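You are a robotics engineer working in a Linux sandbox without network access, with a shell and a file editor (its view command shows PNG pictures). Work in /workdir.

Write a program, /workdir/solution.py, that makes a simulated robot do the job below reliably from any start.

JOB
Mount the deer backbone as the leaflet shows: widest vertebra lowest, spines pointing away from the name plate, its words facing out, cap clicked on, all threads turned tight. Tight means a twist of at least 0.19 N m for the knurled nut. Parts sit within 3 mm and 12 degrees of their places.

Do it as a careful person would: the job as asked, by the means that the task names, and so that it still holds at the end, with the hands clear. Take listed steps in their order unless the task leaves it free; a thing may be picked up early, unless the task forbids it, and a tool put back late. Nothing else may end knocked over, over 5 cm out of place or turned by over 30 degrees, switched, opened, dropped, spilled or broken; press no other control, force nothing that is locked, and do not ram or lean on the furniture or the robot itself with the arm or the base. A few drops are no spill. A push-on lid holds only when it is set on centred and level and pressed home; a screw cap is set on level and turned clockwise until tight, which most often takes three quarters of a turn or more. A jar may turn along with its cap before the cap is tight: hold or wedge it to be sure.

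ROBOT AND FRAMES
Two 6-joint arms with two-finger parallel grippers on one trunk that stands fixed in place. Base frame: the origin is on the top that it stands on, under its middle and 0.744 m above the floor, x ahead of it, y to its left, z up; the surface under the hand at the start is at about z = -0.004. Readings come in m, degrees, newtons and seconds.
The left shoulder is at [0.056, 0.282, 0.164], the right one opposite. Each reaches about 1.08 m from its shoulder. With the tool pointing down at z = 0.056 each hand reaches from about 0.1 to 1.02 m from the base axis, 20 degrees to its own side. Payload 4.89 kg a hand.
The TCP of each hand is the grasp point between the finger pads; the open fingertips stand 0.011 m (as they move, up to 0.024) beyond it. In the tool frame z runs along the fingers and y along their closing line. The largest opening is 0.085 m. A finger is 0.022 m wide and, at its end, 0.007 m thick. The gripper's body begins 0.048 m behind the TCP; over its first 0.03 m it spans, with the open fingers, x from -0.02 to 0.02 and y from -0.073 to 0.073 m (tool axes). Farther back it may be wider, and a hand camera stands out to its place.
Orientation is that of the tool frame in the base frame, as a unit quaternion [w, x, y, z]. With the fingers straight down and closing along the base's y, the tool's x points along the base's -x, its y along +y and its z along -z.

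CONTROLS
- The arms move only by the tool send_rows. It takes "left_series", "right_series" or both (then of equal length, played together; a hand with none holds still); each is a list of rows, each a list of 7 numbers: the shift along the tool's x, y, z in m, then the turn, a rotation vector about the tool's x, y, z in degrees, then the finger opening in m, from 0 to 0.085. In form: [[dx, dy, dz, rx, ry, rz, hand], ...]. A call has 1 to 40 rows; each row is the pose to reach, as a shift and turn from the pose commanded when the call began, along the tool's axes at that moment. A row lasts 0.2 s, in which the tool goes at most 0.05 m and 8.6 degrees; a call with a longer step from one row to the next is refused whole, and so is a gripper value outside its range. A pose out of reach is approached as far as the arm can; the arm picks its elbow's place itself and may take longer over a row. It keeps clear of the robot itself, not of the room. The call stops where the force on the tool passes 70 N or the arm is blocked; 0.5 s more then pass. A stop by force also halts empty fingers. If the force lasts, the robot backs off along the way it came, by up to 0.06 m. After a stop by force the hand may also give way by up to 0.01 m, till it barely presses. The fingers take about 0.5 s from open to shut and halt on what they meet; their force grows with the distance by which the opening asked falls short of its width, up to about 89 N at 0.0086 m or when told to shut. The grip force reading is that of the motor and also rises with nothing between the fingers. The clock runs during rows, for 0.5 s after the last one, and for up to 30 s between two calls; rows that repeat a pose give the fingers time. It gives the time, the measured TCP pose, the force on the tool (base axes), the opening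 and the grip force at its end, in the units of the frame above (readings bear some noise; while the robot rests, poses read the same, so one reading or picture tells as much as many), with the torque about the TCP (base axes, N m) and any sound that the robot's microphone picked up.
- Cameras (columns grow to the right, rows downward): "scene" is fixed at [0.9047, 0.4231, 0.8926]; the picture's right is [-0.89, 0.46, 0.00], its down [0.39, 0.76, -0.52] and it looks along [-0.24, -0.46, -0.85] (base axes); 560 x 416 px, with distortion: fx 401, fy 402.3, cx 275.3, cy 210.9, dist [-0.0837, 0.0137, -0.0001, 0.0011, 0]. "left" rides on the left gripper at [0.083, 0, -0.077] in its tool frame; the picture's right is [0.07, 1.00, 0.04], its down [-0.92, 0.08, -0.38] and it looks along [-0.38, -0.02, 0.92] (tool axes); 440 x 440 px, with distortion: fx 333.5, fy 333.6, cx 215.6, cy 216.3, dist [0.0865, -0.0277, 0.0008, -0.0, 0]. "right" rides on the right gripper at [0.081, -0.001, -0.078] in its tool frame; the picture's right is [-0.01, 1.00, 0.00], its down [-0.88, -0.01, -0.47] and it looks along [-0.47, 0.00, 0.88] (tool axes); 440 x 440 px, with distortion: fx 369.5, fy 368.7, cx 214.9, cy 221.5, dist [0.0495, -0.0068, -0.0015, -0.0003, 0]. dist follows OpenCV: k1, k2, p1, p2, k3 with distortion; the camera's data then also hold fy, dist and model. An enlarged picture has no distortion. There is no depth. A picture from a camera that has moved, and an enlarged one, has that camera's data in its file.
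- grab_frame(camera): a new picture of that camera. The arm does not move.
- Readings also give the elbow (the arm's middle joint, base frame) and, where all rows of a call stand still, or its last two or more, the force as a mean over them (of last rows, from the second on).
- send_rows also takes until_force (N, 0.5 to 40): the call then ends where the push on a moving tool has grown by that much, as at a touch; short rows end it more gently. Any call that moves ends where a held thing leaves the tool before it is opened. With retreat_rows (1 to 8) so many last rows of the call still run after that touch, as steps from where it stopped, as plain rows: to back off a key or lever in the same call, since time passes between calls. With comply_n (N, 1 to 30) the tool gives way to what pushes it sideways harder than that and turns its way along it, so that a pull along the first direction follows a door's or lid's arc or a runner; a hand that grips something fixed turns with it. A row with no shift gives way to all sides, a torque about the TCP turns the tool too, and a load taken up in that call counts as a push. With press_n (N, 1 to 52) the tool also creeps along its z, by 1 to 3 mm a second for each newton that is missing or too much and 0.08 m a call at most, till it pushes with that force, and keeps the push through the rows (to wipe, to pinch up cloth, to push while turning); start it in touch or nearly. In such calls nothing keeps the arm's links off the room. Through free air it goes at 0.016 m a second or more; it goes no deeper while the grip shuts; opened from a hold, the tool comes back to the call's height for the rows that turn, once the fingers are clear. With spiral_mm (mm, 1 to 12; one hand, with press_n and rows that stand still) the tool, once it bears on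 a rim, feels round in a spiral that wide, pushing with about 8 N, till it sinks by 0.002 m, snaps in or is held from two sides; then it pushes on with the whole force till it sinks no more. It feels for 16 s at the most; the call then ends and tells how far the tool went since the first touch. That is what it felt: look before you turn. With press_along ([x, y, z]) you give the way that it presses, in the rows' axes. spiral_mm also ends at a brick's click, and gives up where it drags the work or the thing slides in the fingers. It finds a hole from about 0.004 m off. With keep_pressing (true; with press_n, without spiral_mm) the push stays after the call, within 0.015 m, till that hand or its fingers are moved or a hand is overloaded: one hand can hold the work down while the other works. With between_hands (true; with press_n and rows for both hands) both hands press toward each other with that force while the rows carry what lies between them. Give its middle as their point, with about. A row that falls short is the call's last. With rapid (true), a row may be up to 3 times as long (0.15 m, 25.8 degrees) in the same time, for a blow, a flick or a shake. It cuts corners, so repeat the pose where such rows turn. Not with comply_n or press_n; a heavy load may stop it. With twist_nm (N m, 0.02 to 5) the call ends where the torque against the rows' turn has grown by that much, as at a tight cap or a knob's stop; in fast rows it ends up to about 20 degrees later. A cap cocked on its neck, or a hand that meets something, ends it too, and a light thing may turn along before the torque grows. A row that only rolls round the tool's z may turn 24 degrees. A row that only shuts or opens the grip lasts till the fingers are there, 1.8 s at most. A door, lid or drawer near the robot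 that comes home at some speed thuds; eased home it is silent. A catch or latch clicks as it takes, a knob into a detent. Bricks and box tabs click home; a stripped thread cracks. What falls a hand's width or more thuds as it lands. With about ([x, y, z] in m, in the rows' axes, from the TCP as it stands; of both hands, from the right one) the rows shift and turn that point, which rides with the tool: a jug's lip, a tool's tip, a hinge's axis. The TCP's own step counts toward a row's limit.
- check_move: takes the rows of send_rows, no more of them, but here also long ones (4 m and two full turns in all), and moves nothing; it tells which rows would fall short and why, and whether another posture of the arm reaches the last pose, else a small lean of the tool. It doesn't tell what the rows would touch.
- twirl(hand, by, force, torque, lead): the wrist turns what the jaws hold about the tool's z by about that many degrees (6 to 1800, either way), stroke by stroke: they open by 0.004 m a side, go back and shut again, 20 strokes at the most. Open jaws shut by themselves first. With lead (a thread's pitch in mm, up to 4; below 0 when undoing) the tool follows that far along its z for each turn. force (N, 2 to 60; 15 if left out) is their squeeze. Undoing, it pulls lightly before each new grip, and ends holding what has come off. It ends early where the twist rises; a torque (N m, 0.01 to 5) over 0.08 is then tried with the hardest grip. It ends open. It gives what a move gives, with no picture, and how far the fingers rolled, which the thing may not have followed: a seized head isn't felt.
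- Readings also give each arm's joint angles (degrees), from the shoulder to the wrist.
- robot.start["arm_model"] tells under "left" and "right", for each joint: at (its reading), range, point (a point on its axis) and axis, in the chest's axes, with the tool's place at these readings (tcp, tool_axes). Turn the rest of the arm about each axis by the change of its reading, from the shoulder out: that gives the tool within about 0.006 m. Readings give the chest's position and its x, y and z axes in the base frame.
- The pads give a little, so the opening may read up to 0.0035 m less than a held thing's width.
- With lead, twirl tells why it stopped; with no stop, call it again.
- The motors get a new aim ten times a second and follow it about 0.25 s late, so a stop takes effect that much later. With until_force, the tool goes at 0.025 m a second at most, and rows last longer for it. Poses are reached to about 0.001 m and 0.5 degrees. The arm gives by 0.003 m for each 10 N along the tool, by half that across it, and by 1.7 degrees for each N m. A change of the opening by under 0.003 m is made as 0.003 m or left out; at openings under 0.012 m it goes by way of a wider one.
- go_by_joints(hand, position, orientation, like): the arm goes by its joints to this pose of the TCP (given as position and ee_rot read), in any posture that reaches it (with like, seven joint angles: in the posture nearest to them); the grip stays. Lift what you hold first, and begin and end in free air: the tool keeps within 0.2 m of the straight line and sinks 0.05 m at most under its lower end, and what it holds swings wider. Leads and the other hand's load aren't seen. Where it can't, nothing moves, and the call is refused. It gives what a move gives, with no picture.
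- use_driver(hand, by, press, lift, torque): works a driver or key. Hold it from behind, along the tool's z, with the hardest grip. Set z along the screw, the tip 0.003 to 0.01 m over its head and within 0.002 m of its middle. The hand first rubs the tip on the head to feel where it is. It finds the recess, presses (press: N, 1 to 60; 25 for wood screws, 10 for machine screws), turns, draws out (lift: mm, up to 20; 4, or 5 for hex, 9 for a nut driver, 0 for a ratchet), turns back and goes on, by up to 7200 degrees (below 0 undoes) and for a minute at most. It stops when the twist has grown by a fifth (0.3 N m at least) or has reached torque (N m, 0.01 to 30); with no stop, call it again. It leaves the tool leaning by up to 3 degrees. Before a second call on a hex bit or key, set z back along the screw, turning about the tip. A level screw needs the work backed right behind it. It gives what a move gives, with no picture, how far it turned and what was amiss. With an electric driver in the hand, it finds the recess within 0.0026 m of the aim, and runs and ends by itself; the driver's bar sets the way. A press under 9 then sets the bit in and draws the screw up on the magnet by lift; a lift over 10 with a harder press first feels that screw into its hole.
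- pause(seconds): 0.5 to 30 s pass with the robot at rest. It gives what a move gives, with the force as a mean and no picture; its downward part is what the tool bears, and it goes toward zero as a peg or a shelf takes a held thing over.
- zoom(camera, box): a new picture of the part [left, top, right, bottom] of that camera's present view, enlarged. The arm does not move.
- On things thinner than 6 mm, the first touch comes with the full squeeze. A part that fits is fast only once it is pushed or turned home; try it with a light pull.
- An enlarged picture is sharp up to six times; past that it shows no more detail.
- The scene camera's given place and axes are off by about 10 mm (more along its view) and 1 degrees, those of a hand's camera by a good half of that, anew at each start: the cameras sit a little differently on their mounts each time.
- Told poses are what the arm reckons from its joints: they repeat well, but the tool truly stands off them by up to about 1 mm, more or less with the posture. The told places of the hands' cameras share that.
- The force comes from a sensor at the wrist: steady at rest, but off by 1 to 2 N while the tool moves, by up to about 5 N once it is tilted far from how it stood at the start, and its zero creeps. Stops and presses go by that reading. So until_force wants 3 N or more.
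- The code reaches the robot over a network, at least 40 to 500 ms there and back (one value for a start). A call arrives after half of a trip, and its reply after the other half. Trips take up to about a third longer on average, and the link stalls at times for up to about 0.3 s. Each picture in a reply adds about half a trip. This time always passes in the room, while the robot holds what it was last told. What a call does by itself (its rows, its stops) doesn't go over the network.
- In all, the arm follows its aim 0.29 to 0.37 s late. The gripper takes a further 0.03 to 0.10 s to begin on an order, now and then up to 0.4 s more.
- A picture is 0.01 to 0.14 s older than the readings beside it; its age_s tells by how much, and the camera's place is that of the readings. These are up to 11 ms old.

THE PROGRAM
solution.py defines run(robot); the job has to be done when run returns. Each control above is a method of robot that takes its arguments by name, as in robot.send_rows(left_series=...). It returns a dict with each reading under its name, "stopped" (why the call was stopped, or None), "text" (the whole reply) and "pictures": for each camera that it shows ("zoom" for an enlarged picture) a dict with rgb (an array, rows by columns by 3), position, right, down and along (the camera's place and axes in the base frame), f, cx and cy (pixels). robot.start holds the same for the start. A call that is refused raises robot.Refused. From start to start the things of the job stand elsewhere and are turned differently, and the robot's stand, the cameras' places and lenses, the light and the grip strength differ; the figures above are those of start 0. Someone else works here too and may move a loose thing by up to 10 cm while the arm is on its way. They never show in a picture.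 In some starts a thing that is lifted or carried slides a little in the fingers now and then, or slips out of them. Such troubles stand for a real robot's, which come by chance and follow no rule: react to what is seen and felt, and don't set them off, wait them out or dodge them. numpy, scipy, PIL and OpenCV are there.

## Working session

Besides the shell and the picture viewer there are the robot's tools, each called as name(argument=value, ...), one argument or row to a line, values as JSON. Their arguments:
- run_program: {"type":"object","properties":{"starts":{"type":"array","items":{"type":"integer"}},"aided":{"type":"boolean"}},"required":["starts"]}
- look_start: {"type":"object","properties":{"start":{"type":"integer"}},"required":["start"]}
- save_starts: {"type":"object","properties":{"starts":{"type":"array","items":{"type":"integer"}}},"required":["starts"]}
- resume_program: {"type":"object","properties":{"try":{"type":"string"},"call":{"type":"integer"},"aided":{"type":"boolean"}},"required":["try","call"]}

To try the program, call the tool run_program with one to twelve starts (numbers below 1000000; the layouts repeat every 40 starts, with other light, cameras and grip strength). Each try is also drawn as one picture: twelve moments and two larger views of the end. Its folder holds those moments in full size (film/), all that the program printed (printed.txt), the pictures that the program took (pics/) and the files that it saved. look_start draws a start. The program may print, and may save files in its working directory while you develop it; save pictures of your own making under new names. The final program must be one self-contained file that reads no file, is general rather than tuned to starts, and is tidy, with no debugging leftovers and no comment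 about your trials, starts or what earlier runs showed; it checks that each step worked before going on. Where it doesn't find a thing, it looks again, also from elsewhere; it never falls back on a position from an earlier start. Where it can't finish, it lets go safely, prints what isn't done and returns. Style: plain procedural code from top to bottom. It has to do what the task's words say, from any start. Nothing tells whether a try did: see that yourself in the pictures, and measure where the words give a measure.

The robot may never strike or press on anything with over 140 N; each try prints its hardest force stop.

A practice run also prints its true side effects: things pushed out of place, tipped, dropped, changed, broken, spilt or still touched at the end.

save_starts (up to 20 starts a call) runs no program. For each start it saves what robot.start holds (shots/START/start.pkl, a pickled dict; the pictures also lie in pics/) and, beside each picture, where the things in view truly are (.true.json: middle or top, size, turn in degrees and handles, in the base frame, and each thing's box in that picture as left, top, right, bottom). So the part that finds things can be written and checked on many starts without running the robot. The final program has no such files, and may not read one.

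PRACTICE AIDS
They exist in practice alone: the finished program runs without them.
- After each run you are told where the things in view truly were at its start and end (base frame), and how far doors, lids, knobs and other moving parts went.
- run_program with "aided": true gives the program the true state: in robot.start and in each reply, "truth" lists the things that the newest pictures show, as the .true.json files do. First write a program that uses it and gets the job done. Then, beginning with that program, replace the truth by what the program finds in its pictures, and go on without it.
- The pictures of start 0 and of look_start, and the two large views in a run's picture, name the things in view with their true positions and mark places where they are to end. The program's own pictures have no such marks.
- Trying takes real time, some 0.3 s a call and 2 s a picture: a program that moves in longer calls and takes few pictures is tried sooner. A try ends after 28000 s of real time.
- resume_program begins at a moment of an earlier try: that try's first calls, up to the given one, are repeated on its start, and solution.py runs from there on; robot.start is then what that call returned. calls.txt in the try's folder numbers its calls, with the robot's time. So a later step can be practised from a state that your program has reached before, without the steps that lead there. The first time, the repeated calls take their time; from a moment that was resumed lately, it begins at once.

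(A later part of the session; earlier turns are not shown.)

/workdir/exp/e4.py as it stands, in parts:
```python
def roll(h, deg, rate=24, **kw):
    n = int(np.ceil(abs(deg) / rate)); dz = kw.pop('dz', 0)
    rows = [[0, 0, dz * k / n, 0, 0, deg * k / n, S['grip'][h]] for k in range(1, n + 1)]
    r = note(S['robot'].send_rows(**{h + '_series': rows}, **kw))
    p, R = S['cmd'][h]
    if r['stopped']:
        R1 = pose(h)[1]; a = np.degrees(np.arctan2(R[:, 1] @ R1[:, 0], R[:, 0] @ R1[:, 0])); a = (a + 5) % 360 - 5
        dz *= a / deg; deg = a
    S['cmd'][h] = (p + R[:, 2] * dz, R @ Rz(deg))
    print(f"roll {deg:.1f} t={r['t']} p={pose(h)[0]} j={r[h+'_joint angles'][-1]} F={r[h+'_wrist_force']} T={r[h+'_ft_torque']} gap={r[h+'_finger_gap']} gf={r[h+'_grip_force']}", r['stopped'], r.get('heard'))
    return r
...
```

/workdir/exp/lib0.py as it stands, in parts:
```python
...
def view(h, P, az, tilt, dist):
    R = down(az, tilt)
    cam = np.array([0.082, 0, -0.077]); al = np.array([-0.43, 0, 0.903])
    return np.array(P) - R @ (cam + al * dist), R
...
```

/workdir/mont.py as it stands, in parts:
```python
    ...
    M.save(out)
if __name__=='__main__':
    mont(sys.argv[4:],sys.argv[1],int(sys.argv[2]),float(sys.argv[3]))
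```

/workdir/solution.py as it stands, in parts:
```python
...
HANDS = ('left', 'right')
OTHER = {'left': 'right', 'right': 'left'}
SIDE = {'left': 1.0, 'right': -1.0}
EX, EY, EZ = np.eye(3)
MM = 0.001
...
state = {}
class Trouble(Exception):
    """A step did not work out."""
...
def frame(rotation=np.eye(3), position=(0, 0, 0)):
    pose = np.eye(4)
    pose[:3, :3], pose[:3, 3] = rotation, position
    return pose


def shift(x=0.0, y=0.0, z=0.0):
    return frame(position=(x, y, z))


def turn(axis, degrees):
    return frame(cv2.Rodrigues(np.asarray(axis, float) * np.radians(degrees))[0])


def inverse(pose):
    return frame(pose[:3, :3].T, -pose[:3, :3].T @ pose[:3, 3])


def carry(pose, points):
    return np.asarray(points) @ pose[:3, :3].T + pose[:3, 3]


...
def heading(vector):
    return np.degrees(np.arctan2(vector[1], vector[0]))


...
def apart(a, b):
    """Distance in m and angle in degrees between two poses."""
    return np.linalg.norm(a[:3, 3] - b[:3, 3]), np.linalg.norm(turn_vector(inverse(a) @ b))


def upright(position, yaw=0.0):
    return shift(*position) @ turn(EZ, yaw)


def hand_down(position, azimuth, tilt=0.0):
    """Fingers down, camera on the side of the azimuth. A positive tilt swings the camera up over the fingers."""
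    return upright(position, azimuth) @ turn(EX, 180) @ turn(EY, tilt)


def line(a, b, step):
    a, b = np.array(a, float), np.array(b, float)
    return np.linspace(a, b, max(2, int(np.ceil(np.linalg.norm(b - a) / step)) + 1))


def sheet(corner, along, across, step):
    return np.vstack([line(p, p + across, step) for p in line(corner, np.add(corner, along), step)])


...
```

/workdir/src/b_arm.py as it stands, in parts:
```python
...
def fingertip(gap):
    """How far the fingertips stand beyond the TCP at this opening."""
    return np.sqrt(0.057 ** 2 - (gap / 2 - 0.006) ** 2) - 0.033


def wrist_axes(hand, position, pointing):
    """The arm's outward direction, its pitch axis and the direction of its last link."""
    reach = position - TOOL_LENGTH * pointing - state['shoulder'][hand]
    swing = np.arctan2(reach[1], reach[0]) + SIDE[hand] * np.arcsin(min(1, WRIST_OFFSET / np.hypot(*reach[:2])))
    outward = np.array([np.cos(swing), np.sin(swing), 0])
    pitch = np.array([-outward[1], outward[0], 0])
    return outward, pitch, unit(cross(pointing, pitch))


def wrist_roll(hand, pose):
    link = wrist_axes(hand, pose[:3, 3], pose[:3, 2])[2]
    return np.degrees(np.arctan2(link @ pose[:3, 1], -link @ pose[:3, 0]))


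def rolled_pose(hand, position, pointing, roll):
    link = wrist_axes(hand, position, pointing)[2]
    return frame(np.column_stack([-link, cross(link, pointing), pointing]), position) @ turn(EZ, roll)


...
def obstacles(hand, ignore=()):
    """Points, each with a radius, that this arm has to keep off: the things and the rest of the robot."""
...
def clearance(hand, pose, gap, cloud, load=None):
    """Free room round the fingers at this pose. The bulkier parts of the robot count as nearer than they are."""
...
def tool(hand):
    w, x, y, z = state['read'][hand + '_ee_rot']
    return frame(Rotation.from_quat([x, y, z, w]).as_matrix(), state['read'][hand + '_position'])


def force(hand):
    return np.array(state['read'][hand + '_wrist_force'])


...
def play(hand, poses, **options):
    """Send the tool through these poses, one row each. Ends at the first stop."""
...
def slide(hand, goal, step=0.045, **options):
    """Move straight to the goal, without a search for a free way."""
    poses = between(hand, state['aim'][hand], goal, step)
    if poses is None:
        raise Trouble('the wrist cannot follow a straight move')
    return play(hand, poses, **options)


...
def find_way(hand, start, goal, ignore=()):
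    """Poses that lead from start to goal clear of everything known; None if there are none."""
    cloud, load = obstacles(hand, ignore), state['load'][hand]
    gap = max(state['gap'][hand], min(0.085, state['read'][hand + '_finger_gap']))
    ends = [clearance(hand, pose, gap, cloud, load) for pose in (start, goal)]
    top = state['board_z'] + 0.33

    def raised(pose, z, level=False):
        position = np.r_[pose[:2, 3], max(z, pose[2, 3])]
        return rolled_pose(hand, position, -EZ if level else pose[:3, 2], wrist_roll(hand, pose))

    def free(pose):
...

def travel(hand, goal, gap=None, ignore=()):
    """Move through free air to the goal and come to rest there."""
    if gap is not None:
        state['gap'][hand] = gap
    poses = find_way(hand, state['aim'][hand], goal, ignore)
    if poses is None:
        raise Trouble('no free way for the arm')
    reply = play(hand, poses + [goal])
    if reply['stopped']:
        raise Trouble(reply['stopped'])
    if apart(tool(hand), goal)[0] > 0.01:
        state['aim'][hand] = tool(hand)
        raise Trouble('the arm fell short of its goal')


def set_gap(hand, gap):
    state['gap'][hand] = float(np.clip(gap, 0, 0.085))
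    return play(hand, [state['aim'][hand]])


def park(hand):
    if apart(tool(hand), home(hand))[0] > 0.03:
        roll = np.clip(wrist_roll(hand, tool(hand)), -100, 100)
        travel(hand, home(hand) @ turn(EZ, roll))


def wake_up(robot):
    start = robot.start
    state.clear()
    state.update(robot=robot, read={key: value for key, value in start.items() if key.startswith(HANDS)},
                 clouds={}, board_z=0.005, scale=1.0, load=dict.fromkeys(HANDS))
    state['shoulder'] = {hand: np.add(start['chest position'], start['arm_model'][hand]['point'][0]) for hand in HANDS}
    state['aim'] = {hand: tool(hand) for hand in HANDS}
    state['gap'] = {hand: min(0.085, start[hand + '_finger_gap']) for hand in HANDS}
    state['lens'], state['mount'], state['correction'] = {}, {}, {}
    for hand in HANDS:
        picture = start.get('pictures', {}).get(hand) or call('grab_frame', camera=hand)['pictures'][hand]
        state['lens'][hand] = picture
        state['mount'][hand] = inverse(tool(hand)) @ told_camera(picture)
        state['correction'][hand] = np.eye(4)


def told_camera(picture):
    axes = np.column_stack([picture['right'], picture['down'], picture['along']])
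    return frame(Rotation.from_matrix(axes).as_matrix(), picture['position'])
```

View /workdir/tmp/a.png

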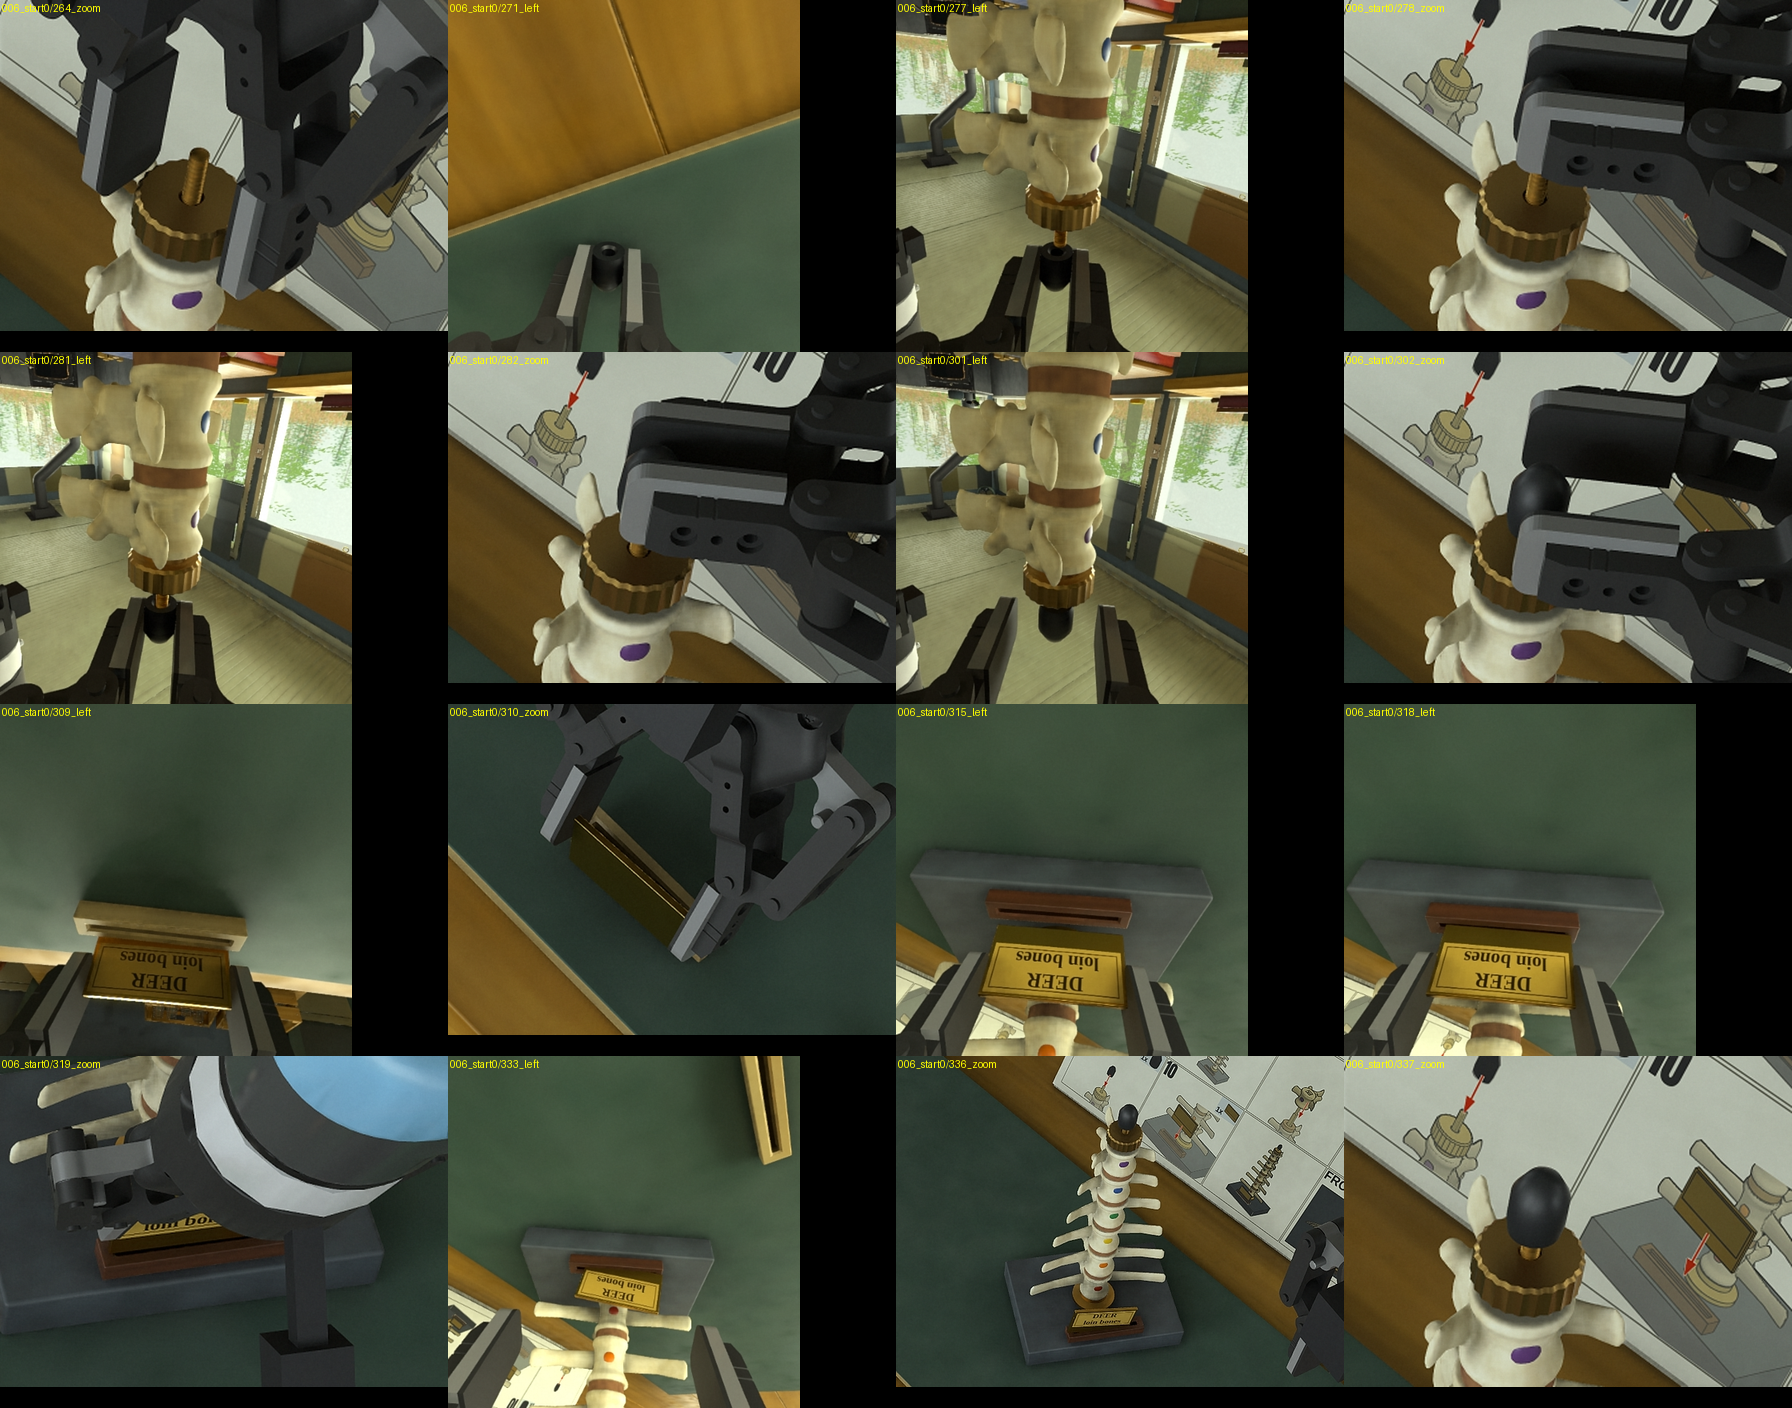

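```bash
cd /workdir; cat > mock.py <<'EOF'
import pickle, json, sys, runpy, time
import numpy as np
from scipy.spatial.transform import Rotation as Rot
def load_truth(s):
    T=json.load(open(f'/workdir/shots/{s}/pics/000_scene.true.json'))['things']
    return T
class Mock:
    class Refused(Exception): pass
    def __init__(self, s):
        self.start = pickle.load(open(f'/workdir/shots/{s}/start.pkl','rb')); self.truth = load_truth(s); self.start['truth'] = self.truth
        self.T = {}; self.gap = {}; self.mount = {}; self.t = 0; self.n = 0; self.pics = 0; self.mock = True
        for h in ('left','right'):
            q = self.start[h+'_ee_rot']; T = np.eye(4); T[:3,:3] = Rot.from_quat(q[1:]+q[:1]).as_matrix(); T[:3,3] = self.start[h+'_position']
            self.T[h] = T; self.gap[h] = 0.085
            p = self.start['pictures'][h]; C = np.eye(4); C[:3,:] = np.c_[p['right'],p['down'],p['along'],p['position']]
            self.mount[h] = np.linalg.inv(T) @ C
    def reply(self):
        r = dict(t=self.t, stopped=None, text='')
        for h in self.T:
            q = Rot.from_matrix(self.T[h][:3,:3]).as_quat().round(3)
            r.update({h+'_position': list(self.T[h][:3,3].round(4)), h+'_ee_rot': [q[3],*q[:3]], h+'_wrist_force':[0,0,0], h+'_ft_torque':[0,0,0], h+'_finger_gap': self.gap[h], h+'_grip_force':0})
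        return r
    def send_rows(self, left_series=None, right_series=None, **kw):
        self.n += 1
        for h, rows in (('left',left_series),('right',right_series)):
            if rows is None: continue
            if not 1 <= len(rows) <= 40: raise self.Refused('rows')
            prev = np.eye(4)
            for r in rows:
                D = np.eye(4); D[:3,3] = r[:3]; D[:3,:3] = Rot.from_rotvec(r[3:6], degrees=True).as_matrix()
                d = np.linalg.inv(prev) @ D; rv = Rot.from_matrix(d[:3,:3]).as_rotvec(degrees=True)
                lim = 24 if np.linalg.norm(rv[:2]) < 0.01 and np.linalg.norm(d[:2,3]) < 1e-4 else 8.6
                if np.linalg.norm(d[:3,3]) > 0.05 or np.linalg.norm(rv) > lim or not 0 <= r[6] <= 0.085: raise self.Refused(f'step {d[:3,3]} {rv} {r[6]}')
                prev = D
            self.T[h] = self.T[h] @ prev; self.gap[h] = r[6]; n = len(rows)
        self.t += 0.2*n + 0.75
        return self.reply()
    def zoom(self, camera, box=None):
        self.pics += 1
        p = dict(self.start['pictures'][camera])
        if box is not None and (box[0] < 0 or box[1] < 0 or box[2] > p['rgb'].shape[1] or box[3] > p['rgb'].shape[0]): raise self.Refused(f'box {box}')
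        if camera != 'scene':
            C = self.T[camera] @ self.mount[camera]; p.update(right=C[:3,0],down=C[:3,1],along=C[:3,2],position=C[:3,3])
        return dict(pictures={'zoom' if box else camera: p}, truth=self.truth, stopped=None)
    def grab_frame(self, camera): return self.zoom(camera)
    def pause(self, seconds): self.t += seconds; return self.reply()
    def check_move(self, **kw): return dict(text='', stopped=None)
if __name__ == '__main__':
    import os; os.chdir('/workdir/tmp')
    for s in map(int, sys.argv[1:]):
        m = Mock(s); t = time.time()
        runpy.run_path('/workdir/solution.py')['run'](m)
        print('start', s, 'sim time', round(m.t), 'calls', m.n, 'pics', m.pics, 'cpu', round(time.time()-t,1))
EOF
cat > src/c_things.py <<'EOF'
# ---------------------------------------------------------------- the things' shapes
# Sizes are nominal; the kit's true scale is measured on the stand. A part's frame lies at the lower end of its bore,
# z along the bore. Assembled, all frames share the stand's axes: spines along +y, the slot and the words toward -y.

SLATE = np.array([147, 108, 20]) * MM
COLLAR_TOP, SHOULDER, ROD_TOP = 31.2 * MM, 221.8 * MM, 251.3 * MM
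SLOT_Y, SLOT_TOP, SLOT_FLOOR = -42 * MM, 30 * MM, 22 * MM
BOARD_THICKNESS = 9 * MM
BONE_WIDTHS = np.array([126.3, 111.7, 97.1, 82.5, 67.9, 53.3]) * MM
BONE_LENGTHS = np.array([55.0, 56.0, 57.0, 58.0, 59.0, 60.0]) * MM
BONE_HEIGHTS = np.array([29.4, 28.4, 27.5, 26.5, 25.5, 24.6]) * MM
BONE_RADIUS = 13 * MM
SIZES = {'disc': np.array([24.6, 24.6, 5.9]) * MM, 'nut': np.array([27.5, 27.5, 13.7]) * MM,
         'cap': np.array([14.7, 14.7, 18.6]) * MM, 'plate': np.array([58.9, 3.0, 31.4]) * MM}


def size(part):
    """Width, depth and height of a part."""
    rank = part.get('rank', 0)
    nominal = SIZES.get(part['kind'], np.array([BONE_WIDTHS[rank], BONE_LENGTHS[rank], BONE_HEIGHTS[rank]]))
    return nominal * state['scale']


def middle(part):
    """The middle of a part's bounding box, in its own frame."""
    depth, height = size(part)[1:]
    return np.array([0, depth / 2 - BONE_RADIUS * state['scale'] if part['kind'] == 'bone' else 0, height / 2])


def circle(radius, z, count):
    angles = np.arange(count) * 2 * np.pi / count
    return np.c_[radius * np.cos(angles), radius * np.sin(angles), np.full(count, z)]


def part_cloud(part):
    width, depth, height = size(part)
    if part['kind'] == 'plate':
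        return sheet([-width / 2, 0, 0], width * EX, height * EZ, 8 * MM)
    if part['kind'] != 'bone':
        return np.vstack([circle(width / 2, z, 12) for z in (0, height / 2, height)])
    radius = BONE_RADIUS * state['scale']
    clouds = [circle(radius, z, 12) for z in (0.2 * height, 0.6 * height, height)]
    for z in (0.4 * height, 0.85 * height):
        clouds.append(line([0, radius, z], [0, depth - radius, z], 6 * MM))
        for side in (-1, 1):
            clouds.append(line([side * radius, 4 * MM, z], [side * width / 2, -7 * MM, z], 6 * MM))
            clouds.append([[side * 13 * MM, 21 * MM, z]])
    return np.vstack(clouds)


def stand_cloud():
    clouds = [sheet(SLATE * [-0.5, -0.5, 1], SLATE[0] * EX, SLATE[1] * EY, 12 * MM), circle(18 * MM, COLLAR_TOP, 10),
              sheet([-35 * MM, SLOT_Y - 7 * MM, SLOT_TOP], 70 * MM * EX, 14 * MM * EY, 14 * MM)]
    clouds += [line(point + COLLAR_TOP * EZ, point + ROD_TOP * EZ, 12 * MM) for point in circle(4 * MM, 0, 3)]
    return np.vstack(clouds) * state['scale']


def leaflet_cloud():
    """The leaflet's frame lies in the middle of its foot, y toward its back."""
    return np.vstack([sheet([-0.215, 0, 0], 0.43 * EX, [0, 0.14, 0.27], 0.022),
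                      sheet([-0.215, 0.2, 0], 0.43 * EX, [0, -0.06, 0.24], 0.05)])


def put(thing, pose):
    """Note where a thing is; None while it is in a hand or its place is unknown."""
    thing['pose'] = pose
    if pose is None:
        state['clouds'].pop(thing['name'], None)
    else:
        state['clouds'][thing['name']] = carry(pose, stand_cloud() if thing['kind'] == 'stand' else part_cloud(thing))


EOF
cat > src/d_look.py <<'EOF'
# ---------------------------------------------------------------- taking pictures

def camera(view):
    return view['told'] @ state['correction'][view['hand']]


def camera_now(hand):
    return tool(hand) @ state['mount'][hand] @ state['correction'][hand]


def project(view, points, pose=None):
    local = carry(inverse(camera(view) if pose is None else pose), points)
    return view['centre'] + view['f'] * local[..., :2] / np.maximum(local[..., 2:], 1e-3)


def take(hand, point=None, radius=None):
    """An undistorted picture of a ball round the point, or of all that the hand's camera sees."""
    lens = state['lens'][hand]
    rows, columns = lens['rgb'].shape[:2]
    box = [0, 0, columns, rows]
    if point is not None:
        local = carry(inverse(camera_now(hand)), point)
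        ray = local[:2] / local[2]
        pixel = np.array([lens['cx'], lens['cy']]) + lens['f'] * ray * (1 + lens['dist'][0] * ray @ ray)
        half = np.clip(lens['f'] * radius / local[2], rows / 12, rows / 2)
        pixel = np.clip(pixel, half, [columns - half, rows - half])
        box = [int(round(value)) for value in (*(pixel - half), *(pixel + half))]
    picture = call('zoom', camera=hand, box=box)['pictures']['zoom']
    return {'hand': hand, 'rgb': np.asarray(picture['rgb'], np.uint8), 'f': picture['f'], 'told': told_camera(picture),
            'centre': np.array([picture['cx'], picture['cy']]), 'tool': tool(hand),
            'gap': state['read'][hand + '_finger_gap']}


def viewpoint(hand, point, distance, slant, azimuth, tilt):
    """The tool pose that puts the camera at this distance from the point, this many degrees off straight above it."""
    attitude = hand_down((0, 0, 0), azimuth, tilt)
    eye = point + carry(turn(EZ, azimuth) @ turn(EY, slant), distance * EZ)
    return shift(*(eye - (attitude @ state['mount'][hand] @ state['correction'][hand])[:3, 3])) @ attitude


def effort(hand, pose):
    """About how many rows it takes to get there."""
    now = state['aim'][hand]
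    return max(apart(now, pose)[0] / 0.045, apart(now, pose)[1] / 7.5, abs(wrist_roll(hand, pose) - wrist_roll(hand, now)) / 7.5)


def travel_to_any(hand, poses, room=0.012):
    """Go to the first of these poses that is free and can be reached. Tells whether there was one."""
    cloud = obstacles(hand)
    free = [pose for pose in poses if clearance(hand, pose, state['gap'][hand], cloud, state['load'][hand]) > room]
    for pose in free[:5]:
        way = find_way(hand, state['aim'][hand], pose)
        if way is not None:
            follow(hand, way)
            return True
    return False


def look(hand, point, radius, distance, slant=0.0, azimuths=range(0, 360, 20), tilt=None):
    """Bring the camera over the point and take a picture; None if the arm cannot get there."""
    tilts = (12 - 0.6 * slant, 25 - slant, 38 - slant) if tilt is None else (tilt,)
    for tilt in tilts:
        poses = [viewpoint(hand, point, distance, slant, azimuth, tilt) for azimuth in azimuths]
        poses.sort(key=lambda pose: effort(hand, pose) + abs(wrist_roll(hand, pose)) / 90)
        if travel_to_any(hand, poses):
            return take(hand, point if radius else None, radius)
    return None


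EOF
python3 - <<'EOF'
s=open('src/b_arm.py').read()
old=s[s.index("def travel(hand"):s.index("def set_gap")]
new='''def follow(hand, way):
    """Move along a free way and come to rest at its end."""
    reply = play(hand, way + way[-1:])
    if reply['stopped']:
        raise Trouble(reply['stopped'])
    if apart(tool(hand), way[-1])[0] > 0.01:
        state['aim'][hand] = tool(hand)
        raise Trouble('the arm fell short of its goal')


def travel(hand, goal, ignore=()):
    way = find_way(hand, state['aim'][hand], goal, ignore)
    if way is None:
        raise Trouble('no free way for the arm')
    follow(hand, way)


'''
s=s.replace(old,new)
open('src/b_arm.py','w').write(s)
EOF
cat > exp/aid.py <<'EOF'
import pickle, time
np.set_printoptions(precision=4, suppress=True, linewidth=160)
LOG = []
_call = call
def call(name, **a):
    r = _call(name, **a)
    if 'truth' in r and r.get('pictures'): state['truth'] = r['truth']
    if 't' in r: state['t'] = r['t']
    if r.get('heard'): print('   HEARD', r['heard'], state['t'])
    if r.get('stopped') and 'as was asked' not in r['stopped'] and 'amount asked' not in r['stopped']: print('   STOP', r['stopped'], state['t'])
    return r
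def keep(v, tag, name=''):
    if v is None: print('no view', tag, name); return
    v = dict(v); v.update(tag=tag, name=name, truth=state.get('truth'), t=state.get('t')); LOG.append(v)
KIND = {'slate': 'stand', 'loin ': 'bone', 'cork ': 'disc', 'name ': 'plate', 'knurl': 'nut', 'acorn': 'cap'}
def true_pose(part, t):
    c = np.array(t['centre'])
    if part['kind'] == 'stand': return upright([c[0], c[1], t['foot_top_z'][0]], t['yaw'])
    if part['kind'] == 'cap' and t['tilt'] > 45: return upright(c, t['yaw']) @ turn(EX, -90) @ shift(*-middle(part))
    return upright(c, t['yaw']) @ shift(*-middle(part))
def true_world(T):
    st = [t for t in T if 'slate' in t['name']][0]
    state['scale'] = st['size'][2] / ROD_TOP; state['board_z'] = st['foot_top_z'][0]
    parts = {}; n = {}
    for t in T:
        k = KIND.get(t['name'][:5])
        if k:
            i = n[k] = n.get(k, -1) + 1
            p = dict(kind=k, name=k + (str(i) if k in ('bone', 'disc') else ''), rank=i, t=t); put(p, true_pose(p, t)); parts[p['name']] = p
    b = [t for t in T if 'board' in t['name']]; l = [t for t in T if 'leaflet' in t['name']]
    z = state['board_z']
    if l: L = upright([*l[0]['centre'][:2], z - 0.009], l[0]['yaw']) @ shift(y=-0.0965)
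    if b: B = upright([*b[0]['centre'][:2], z], b[0]['yaw'])
    if not b and not l: B = upright([0.5, 0.05, z], 100)
    if not l: L = B @ shift(-0.02, 0.215, -0.009)
    elif not b: B = L @ shift(0.02, -0.225, 0.009)
    state['clouds']['leaflet'] = carry(L, leaflet_cloud()); state['board'] = B
    return parts
def seen(part):
    c = [t for t in state['truth'] if t['name'] == part['t']['name'] and t['size'] == part['t']['size']]
    return c
EOF
cat > exp/e6.py <<'EOF'
def grasps(part):
    k = part['kind']; w, d, h = size(part); m = middle(part)
    if k == 'bone': return [(hand_down([0, m[1], 0.003 + fingertip(d)], a), d) for a in (0, 180)]
    if k == 'disc': return [(hand_down([0, 0, -0.004 + fingertip(d)], a), d) for a in range(0, 360, 30)]
    if k == 'nut': return [(hand_down([0, 0, 0.003 + fingertip(d)], a), d) for a in range(0, 360, 30)]
    if k == 'cap': return [(hand_down([0, 0, 0.0105], -90, -90) @ shift(z=0.006 - fingertip(d)), d)]
    if k == 'plate': return [(hand_down([0, 0, 0.024], -90, -25) @ shift(z=-0.013), w)]
def pick_hand(part):
    best = None
    for hand in HANDS:
        cloud = obstacles(hand, (part['name'],)); cloud = cloud[cloud[:, 3] == 0]
        for G, d in grasps(part):
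            P = part['pose'] @ G
            sc = min(0.015, clearance(hand, P, d + 0.014, cloud)) - abs(wrist_roll(hand, P)) * 1e-5 - 0.01 * abs(np.linalg.norm(P[:2, 3] - state['shoulder'][hand][:2]) - 0.5)
            if best is None or sc > best[0]: best = (sc, hand, G, d)
    return best
def update(part, near):
    c = seen(part)
    if not c: print('   not seen', part['name']); return
    t = min(c, key=lambda t: np.linalg.norm(np.array(t['centre']) - near))
    return t
def run(robot):
    wake_up(robot); t0 = time.time()
    P = true_world(robot.start['truth']); B = state['board']; stand = P['stand']
    try:
        for hand in HANDS:
            p = tool(hand); p[2, 3] = 0.36; slide(hand, p)
        for hand in HANDS:
            keep(look(hand, np.array([0.44 - 0.03 * SIDE[hand], 0.22 * SIDE[hand] - 0.04, 0]), None, 0.6, tilt=25, azimuths=[180, 150, 210, 120, 240]), 'over')
        for hand in HANDS:
            park(OTHER[hand])
            for x in (0.33, 0.11):
                keep(look(hand, carry(B, [x * SIDE[hand], 0, 0]), None, 0.42, tilt=22), 'survey')
            tip = carry(stand['pose'], [0, 0, ROD_TOP * state['scale']]); base = stand['pose'][:3, 3] + [0, 0, 0.02]
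            keep(look(hand, base, 0.1, 0.4), 'stand_top')
            for roll, tilt, slant in ((-120, 0, 22), (-30, -20, 32), (60, 0, 22), (150, 20, 8)):
                az = heading(rolled_pose(hand, tip + 0.05 * EZ, -EZ, roll)[:3, 0])
                v = look(hand, tip, None, 0.15, slant, [az], tilt); keep(v, 'stand_all')
                if v: keep(take(hand, tip - 0.015 * EZ, 0.025), 'stand_tip'); keep(take(hand, base, 0.09), 'stand_base')
        names = ['bone0', 'disc0', 'bone3', 'disc1', 'bone5', 'nut', 'cap', 'plate']
        for name in names:
            part = P[name]
            try:
                sc, hand, G, d = pick_hand(part)
                print(name, hand, round(sc, 4), state['t'])
                park(OTHER[hand]); state['gap'][hand] = 0.085
                c = carry(part['pose'], middle(part)); r = max(size(part)) / 2 + 0.02
                az = heading((part['pose'] @ G)[:3, 0])
                keep(look(hand, c, r, 0.2, azimuths=[az]) or look(hand, c, r, 0.2), 'top', name)
                t = update(part, c)
                if t is None or np.linalg.norm(np.array(t['centre']) - part['t']['centre']) > 0.003:
                    print('   MOVED', t, part['t']); keep(look(hand, c, None, 0.35, tilt=22), 'survey'); t = update(part, c)
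                    part['t'] = t; put(part, true_pose(part, t)); sc, hand, G, d = pick_hand(part); park(OTHER[hand]); c = carry(part['pose'], middle(part))
                if sc < -0.002 or (name != 'cap' and t['tilt'] > 3):
                    for a in (0, 120, 240): keep(look(hand, c, r, 0.17, 28, [a, a + 20, a - 20], 0), 'hover', name)
                    continue
                T = part['pose'] @ G; state['gap'][hand] = d + 0.014
                travel(hand, shift(z=0.06) @ T); keep(take(hand, c, r), 'hover', name)
                t = update(part, c)
                if t is None or np.linalg.norm(np.array(t['centre']) - part['t']['centre']) > 0.003:
                    print('   MOVED2', t, part['t']); continue
                if name == 'plate':
                    keep(look(hand, c, r, 0.17, -20, [az], 40), 'back', name); travel(hand, shift(z=0.06) @ T)
                slide(hand, T, 0.02); set_gap(hand, d - 0.005); old = part['pose']; put(part, None)
                mid = carry(inverse(G), middle(part)); r = max(size(part)[1:].max() / 2, size(part)[0] / 2 if name == 'plate' else 0) + 0.012
                def held(tag):
                    keep(take(hand, carry(tool(hand), mid), r), tag, name); t = update(part, carry(tool(hand), mid))
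                    e = t and 1000 * (carry(inverse(tool(hand)), t['centre']) - mid)
                    if not hasattr(robot, 'mock'): print('   ', tag, state['read'][hand + '_finger_gap'], state['read'][hand + '_grip_force'], t and (e.round(1), t['tilt']))
                    return hasattr(robot, 'mock') or (t is not None and np.linalg.norm(e) < 15)
                slide(hand, shift(z=0.05) @ T, 0.025); ok = held('held')
                pts = carry(inverse(G), part_cloud(part)); state['load'][hand] = np.array([pts.min(0), pts.max(0)])
                S = stand['pose']; tip = carry(S, [0, 0, ROD_TOP * state['scale']]); base = S[:3, 3] + [0, 0, 0.02]
                if name == 'plate':
                    goals = [S @ shift(0, SLOT_Y - 0.005, 0.055) @ G]; target = carry(S, [0, SLOT_Y, 0.03]); tr = 0.05
                elif name == 'cap':
                    goals = [upright(tip + 0.018 * EZ, a) @ G for a in range(0, 360, 15)]; target = tip; tr = 0.025
                else:
                    goals = [shift(z=0.012) @ S @ shift(z=ROD_TOP * state['scale']) @ turn(EZ, a) @ G @ shift(x=-0.02) for a in ([0] if part['kind'] == 'bone' else range(0, 360, 30))]; target = tip - 0.015 * EZ; tr = 0.025
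                    if part['kind'] == 'bone': goals = [shift(*(-0.018 * S[:3, 1])) @ goals[0] @ shift(x=-0.01)]
                goals.sort(key=lambda g: effort(hand, g))
                if ok and travel_to_any(hand, goals, 0.002):
                    ok = held('held2'); keep(take(hand, target, tr), 'target', name)
                    if name not in ('plate', 'cap'): keep(take(hand, base, 0.09), 'target_base', name)
                    t = update(stand, base)
                    if t and np.linalg.norm(np.array(t['centre']) - stand['t']['centre']) > 0.003: print('   STAND MOVED', t); stand['t'] = t; put(stand, true_pose(stand, t))
                else: print('   no place pose', ok)
                if ok:
                    travel(hand, shift(z=0.05) @ T); ok = held('held3')
                state['load'][hand] = None
                if ok:
                    slide(hand, shift(z=0.0005) @ T, 0.02); set_gap(hand, d + 0.014); slide(hand, shift(z=0.06) @ T); put(part, old)
                else:
                    state['gap'][hand] = 0.085
                    keep(look(hand, (c + base) / 2, None, 0.45, tilt=22), 'survey'); t = update(part, c); print('   DROPPED', t)
                    if t:
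                        c = np.array(t['centre']); put(part, true_pose(part, t)); keep(look(hand, c, 0.07, 0.2), 'top', name)
                        for a in (0, 120, 240): keep(look(hand, c, 0.06, 0.17, 28, [a, a + 20, a - 20], 0), 'hover', name)
            except Trouble as e:
                print('   TROUBLE', e); state['load'][hand] = None
    finally:
        pickle.dump(dict(views=LOG, mount=state['mount'], truth=robot.start['truth']), open('log.pkl', 'wb'))
        print('real', round(time.time() - t0), time.strftime('%H:%M:%S'))
        if not hasattr(robot, 'mock'): print(' ' * 2500)
EOF
cat src/[a-d]_*.py exp/aid.py exp/e6.py > solution.py; python3 mock.py 0 1 2 3 4 5 6 7 8 9 10 11 12 13 14 15 16 18 19 2>&1 | grep -v '^real' | awk '/^(bone|disc|nut|cap|plate)/{ if ($3<0.004) print; last=$1; next} {print last, $0}'
```

```text
bone3 right -0.0079 92.1
bone3 no view hover bone3
bone3 no view hover bone3
bone3 no view hover bone3
plate start 0 sim time 200 calls 97 pics 81 cpu 1.5
plate Traceback (most recent call last):
plate   File "/workdir/mock.py", line 52, in <module>
plate     runpy.run_path('/workdir/solution.py')['run'](m)
plate     ~~~~~~~~~~~~~~~~~~~~~~~~~~~~~~~~~~~~~~~~~~~~~^^^
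plate   File "/workdir/solution.py", line 570, in run
plate     park(OTHER[hand])
plate     ~~~~^^^^^^^^^^^^^
plate   File "/workdir/solution.py", line 334, in park
plate     travel(hand, home(hand) @ turn(EZ, roll))
plate     ~~~~~~^^^^^^^^^^^^^^^^^^^^^^^^^^^^^^^^^^^
plate   File "/workdir/solution.py", line 322, in travel
plate     raise Trouble('no free way for the arm')
plate <run_path>.Trouble: no free way for the arm
```

```bash
cd /workdir && ls -la . src exp runs && wc -l src/*.py exp/*.py mock.py
```

```text
.:
total 80
drwxr-xr-x  9 agent agent  4096 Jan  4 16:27 .
drwxr-xr-x 22 root  root   4096 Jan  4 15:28 ..
drwxr-xr-x  2 agent agent  4096 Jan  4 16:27 exp
-rw-r--r--  1 agent agent  3273 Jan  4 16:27 mock.py
-rw-r--r--  1 agent agent   800 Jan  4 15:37 mont.py
drwxr-xr-x  2 agent agent  4096 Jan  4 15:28 pics
drwxr-xr-x 13 agent agent  4096 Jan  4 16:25 runs
drwxr-xr-x 21 agent agent  4096 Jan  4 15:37 shots
-rw-r--r--  1 agent agent 31009 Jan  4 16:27 solution.py
drwxr-xr-x  2 agent agent  4096 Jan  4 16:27 src
drwxr-xr-x  3 agent agent  4096 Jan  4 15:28 start0
drwxr-xr-x  2 agent agent  4096 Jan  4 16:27 tmp

exp:
total 48
drwxr-xr-x 2 agent agent 4096 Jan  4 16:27 .
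drwxr-xr-x 9 agent agent 4096 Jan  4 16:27 ..
-rw-r--r-- 1 agent agent 2177 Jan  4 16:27 aid.py
-rw-r--r-- 1 agent agent 1313 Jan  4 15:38 e1.py
-rw-r--r-- 1 agent agent 2308 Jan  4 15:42 e2.py
-rw-r--r-- 1 agent agent  784 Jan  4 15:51 e3.py
-rw-r--r-- 1 agent agent 3969 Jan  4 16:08 e4.py
-rw-r--r-- 1 agent agent  986 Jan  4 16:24 e5.py
-rw-r--r-- 1 agent agent 7518 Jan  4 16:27 e6.py
-rw-r--r-- 1 agent agent 4097 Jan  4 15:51 lib0.py

runs:
total 52
drwxr-xr-x 13 agent agent 4096 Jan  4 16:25 .
drwxr-xr-x  9 agent agent 4096 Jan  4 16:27 ..
drwxr-xr-x  4 agent agent 4096 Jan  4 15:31 001_start0
drwxr-xr-x  4 agent agent 4096 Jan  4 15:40 003_start0
drwxr-xr-x  4 agent agent 4096 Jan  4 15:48 004_start0
drwxr-xr-x  4 agent agent 4096 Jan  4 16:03 005_start0
drwxr-xr-x  4 agent agent 4096 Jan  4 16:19 006_start0
drwxr-xr-x  4 agent agent 4096 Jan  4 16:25 007_start1
drwxr-xr-x  4 agent agent 4096 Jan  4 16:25 007_start12
drwxr-xr-x  4 agent agent 4096 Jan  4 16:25 007_start18
drwxr-xr-x  4 agent agent 4096 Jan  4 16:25 007_start3
drwxr-xr-x  4 agent agent 4096 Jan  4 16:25 007_start5
drwxr-xr-x  4 agent agent 4096 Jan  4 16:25 007_start8

src:
total 36
drwxr-xr-x 2 agent agent  4096 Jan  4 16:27 .
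drwxr-xr-x 9 agent agent  4096 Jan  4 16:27 ..
-rw-r--r-- 1 agent agent  2360 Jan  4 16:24 a_base.py
-rw-r--r-- 1 agent agent 12435 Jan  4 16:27 b_arm.py
-rw-r--r-- 1 agent agent  3300 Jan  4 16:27 c_things.py
-rw-r--r-- 1 agent agent  3219 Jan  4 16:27 d_look.py
   91 src/a_base.py
  266 src/b_arm.py
   72 src/c_things.py
   69 src/d_look.py
   41 exp/aid.py
   25 exp/e1.py
   49 exp/e2.py
   19 exp/e3.py
   88 exp/e4.py
   20 exp/e5.py
  104 exp/e6.py
   78 exp/lib0.py
   53 mock.py
  975 total
```

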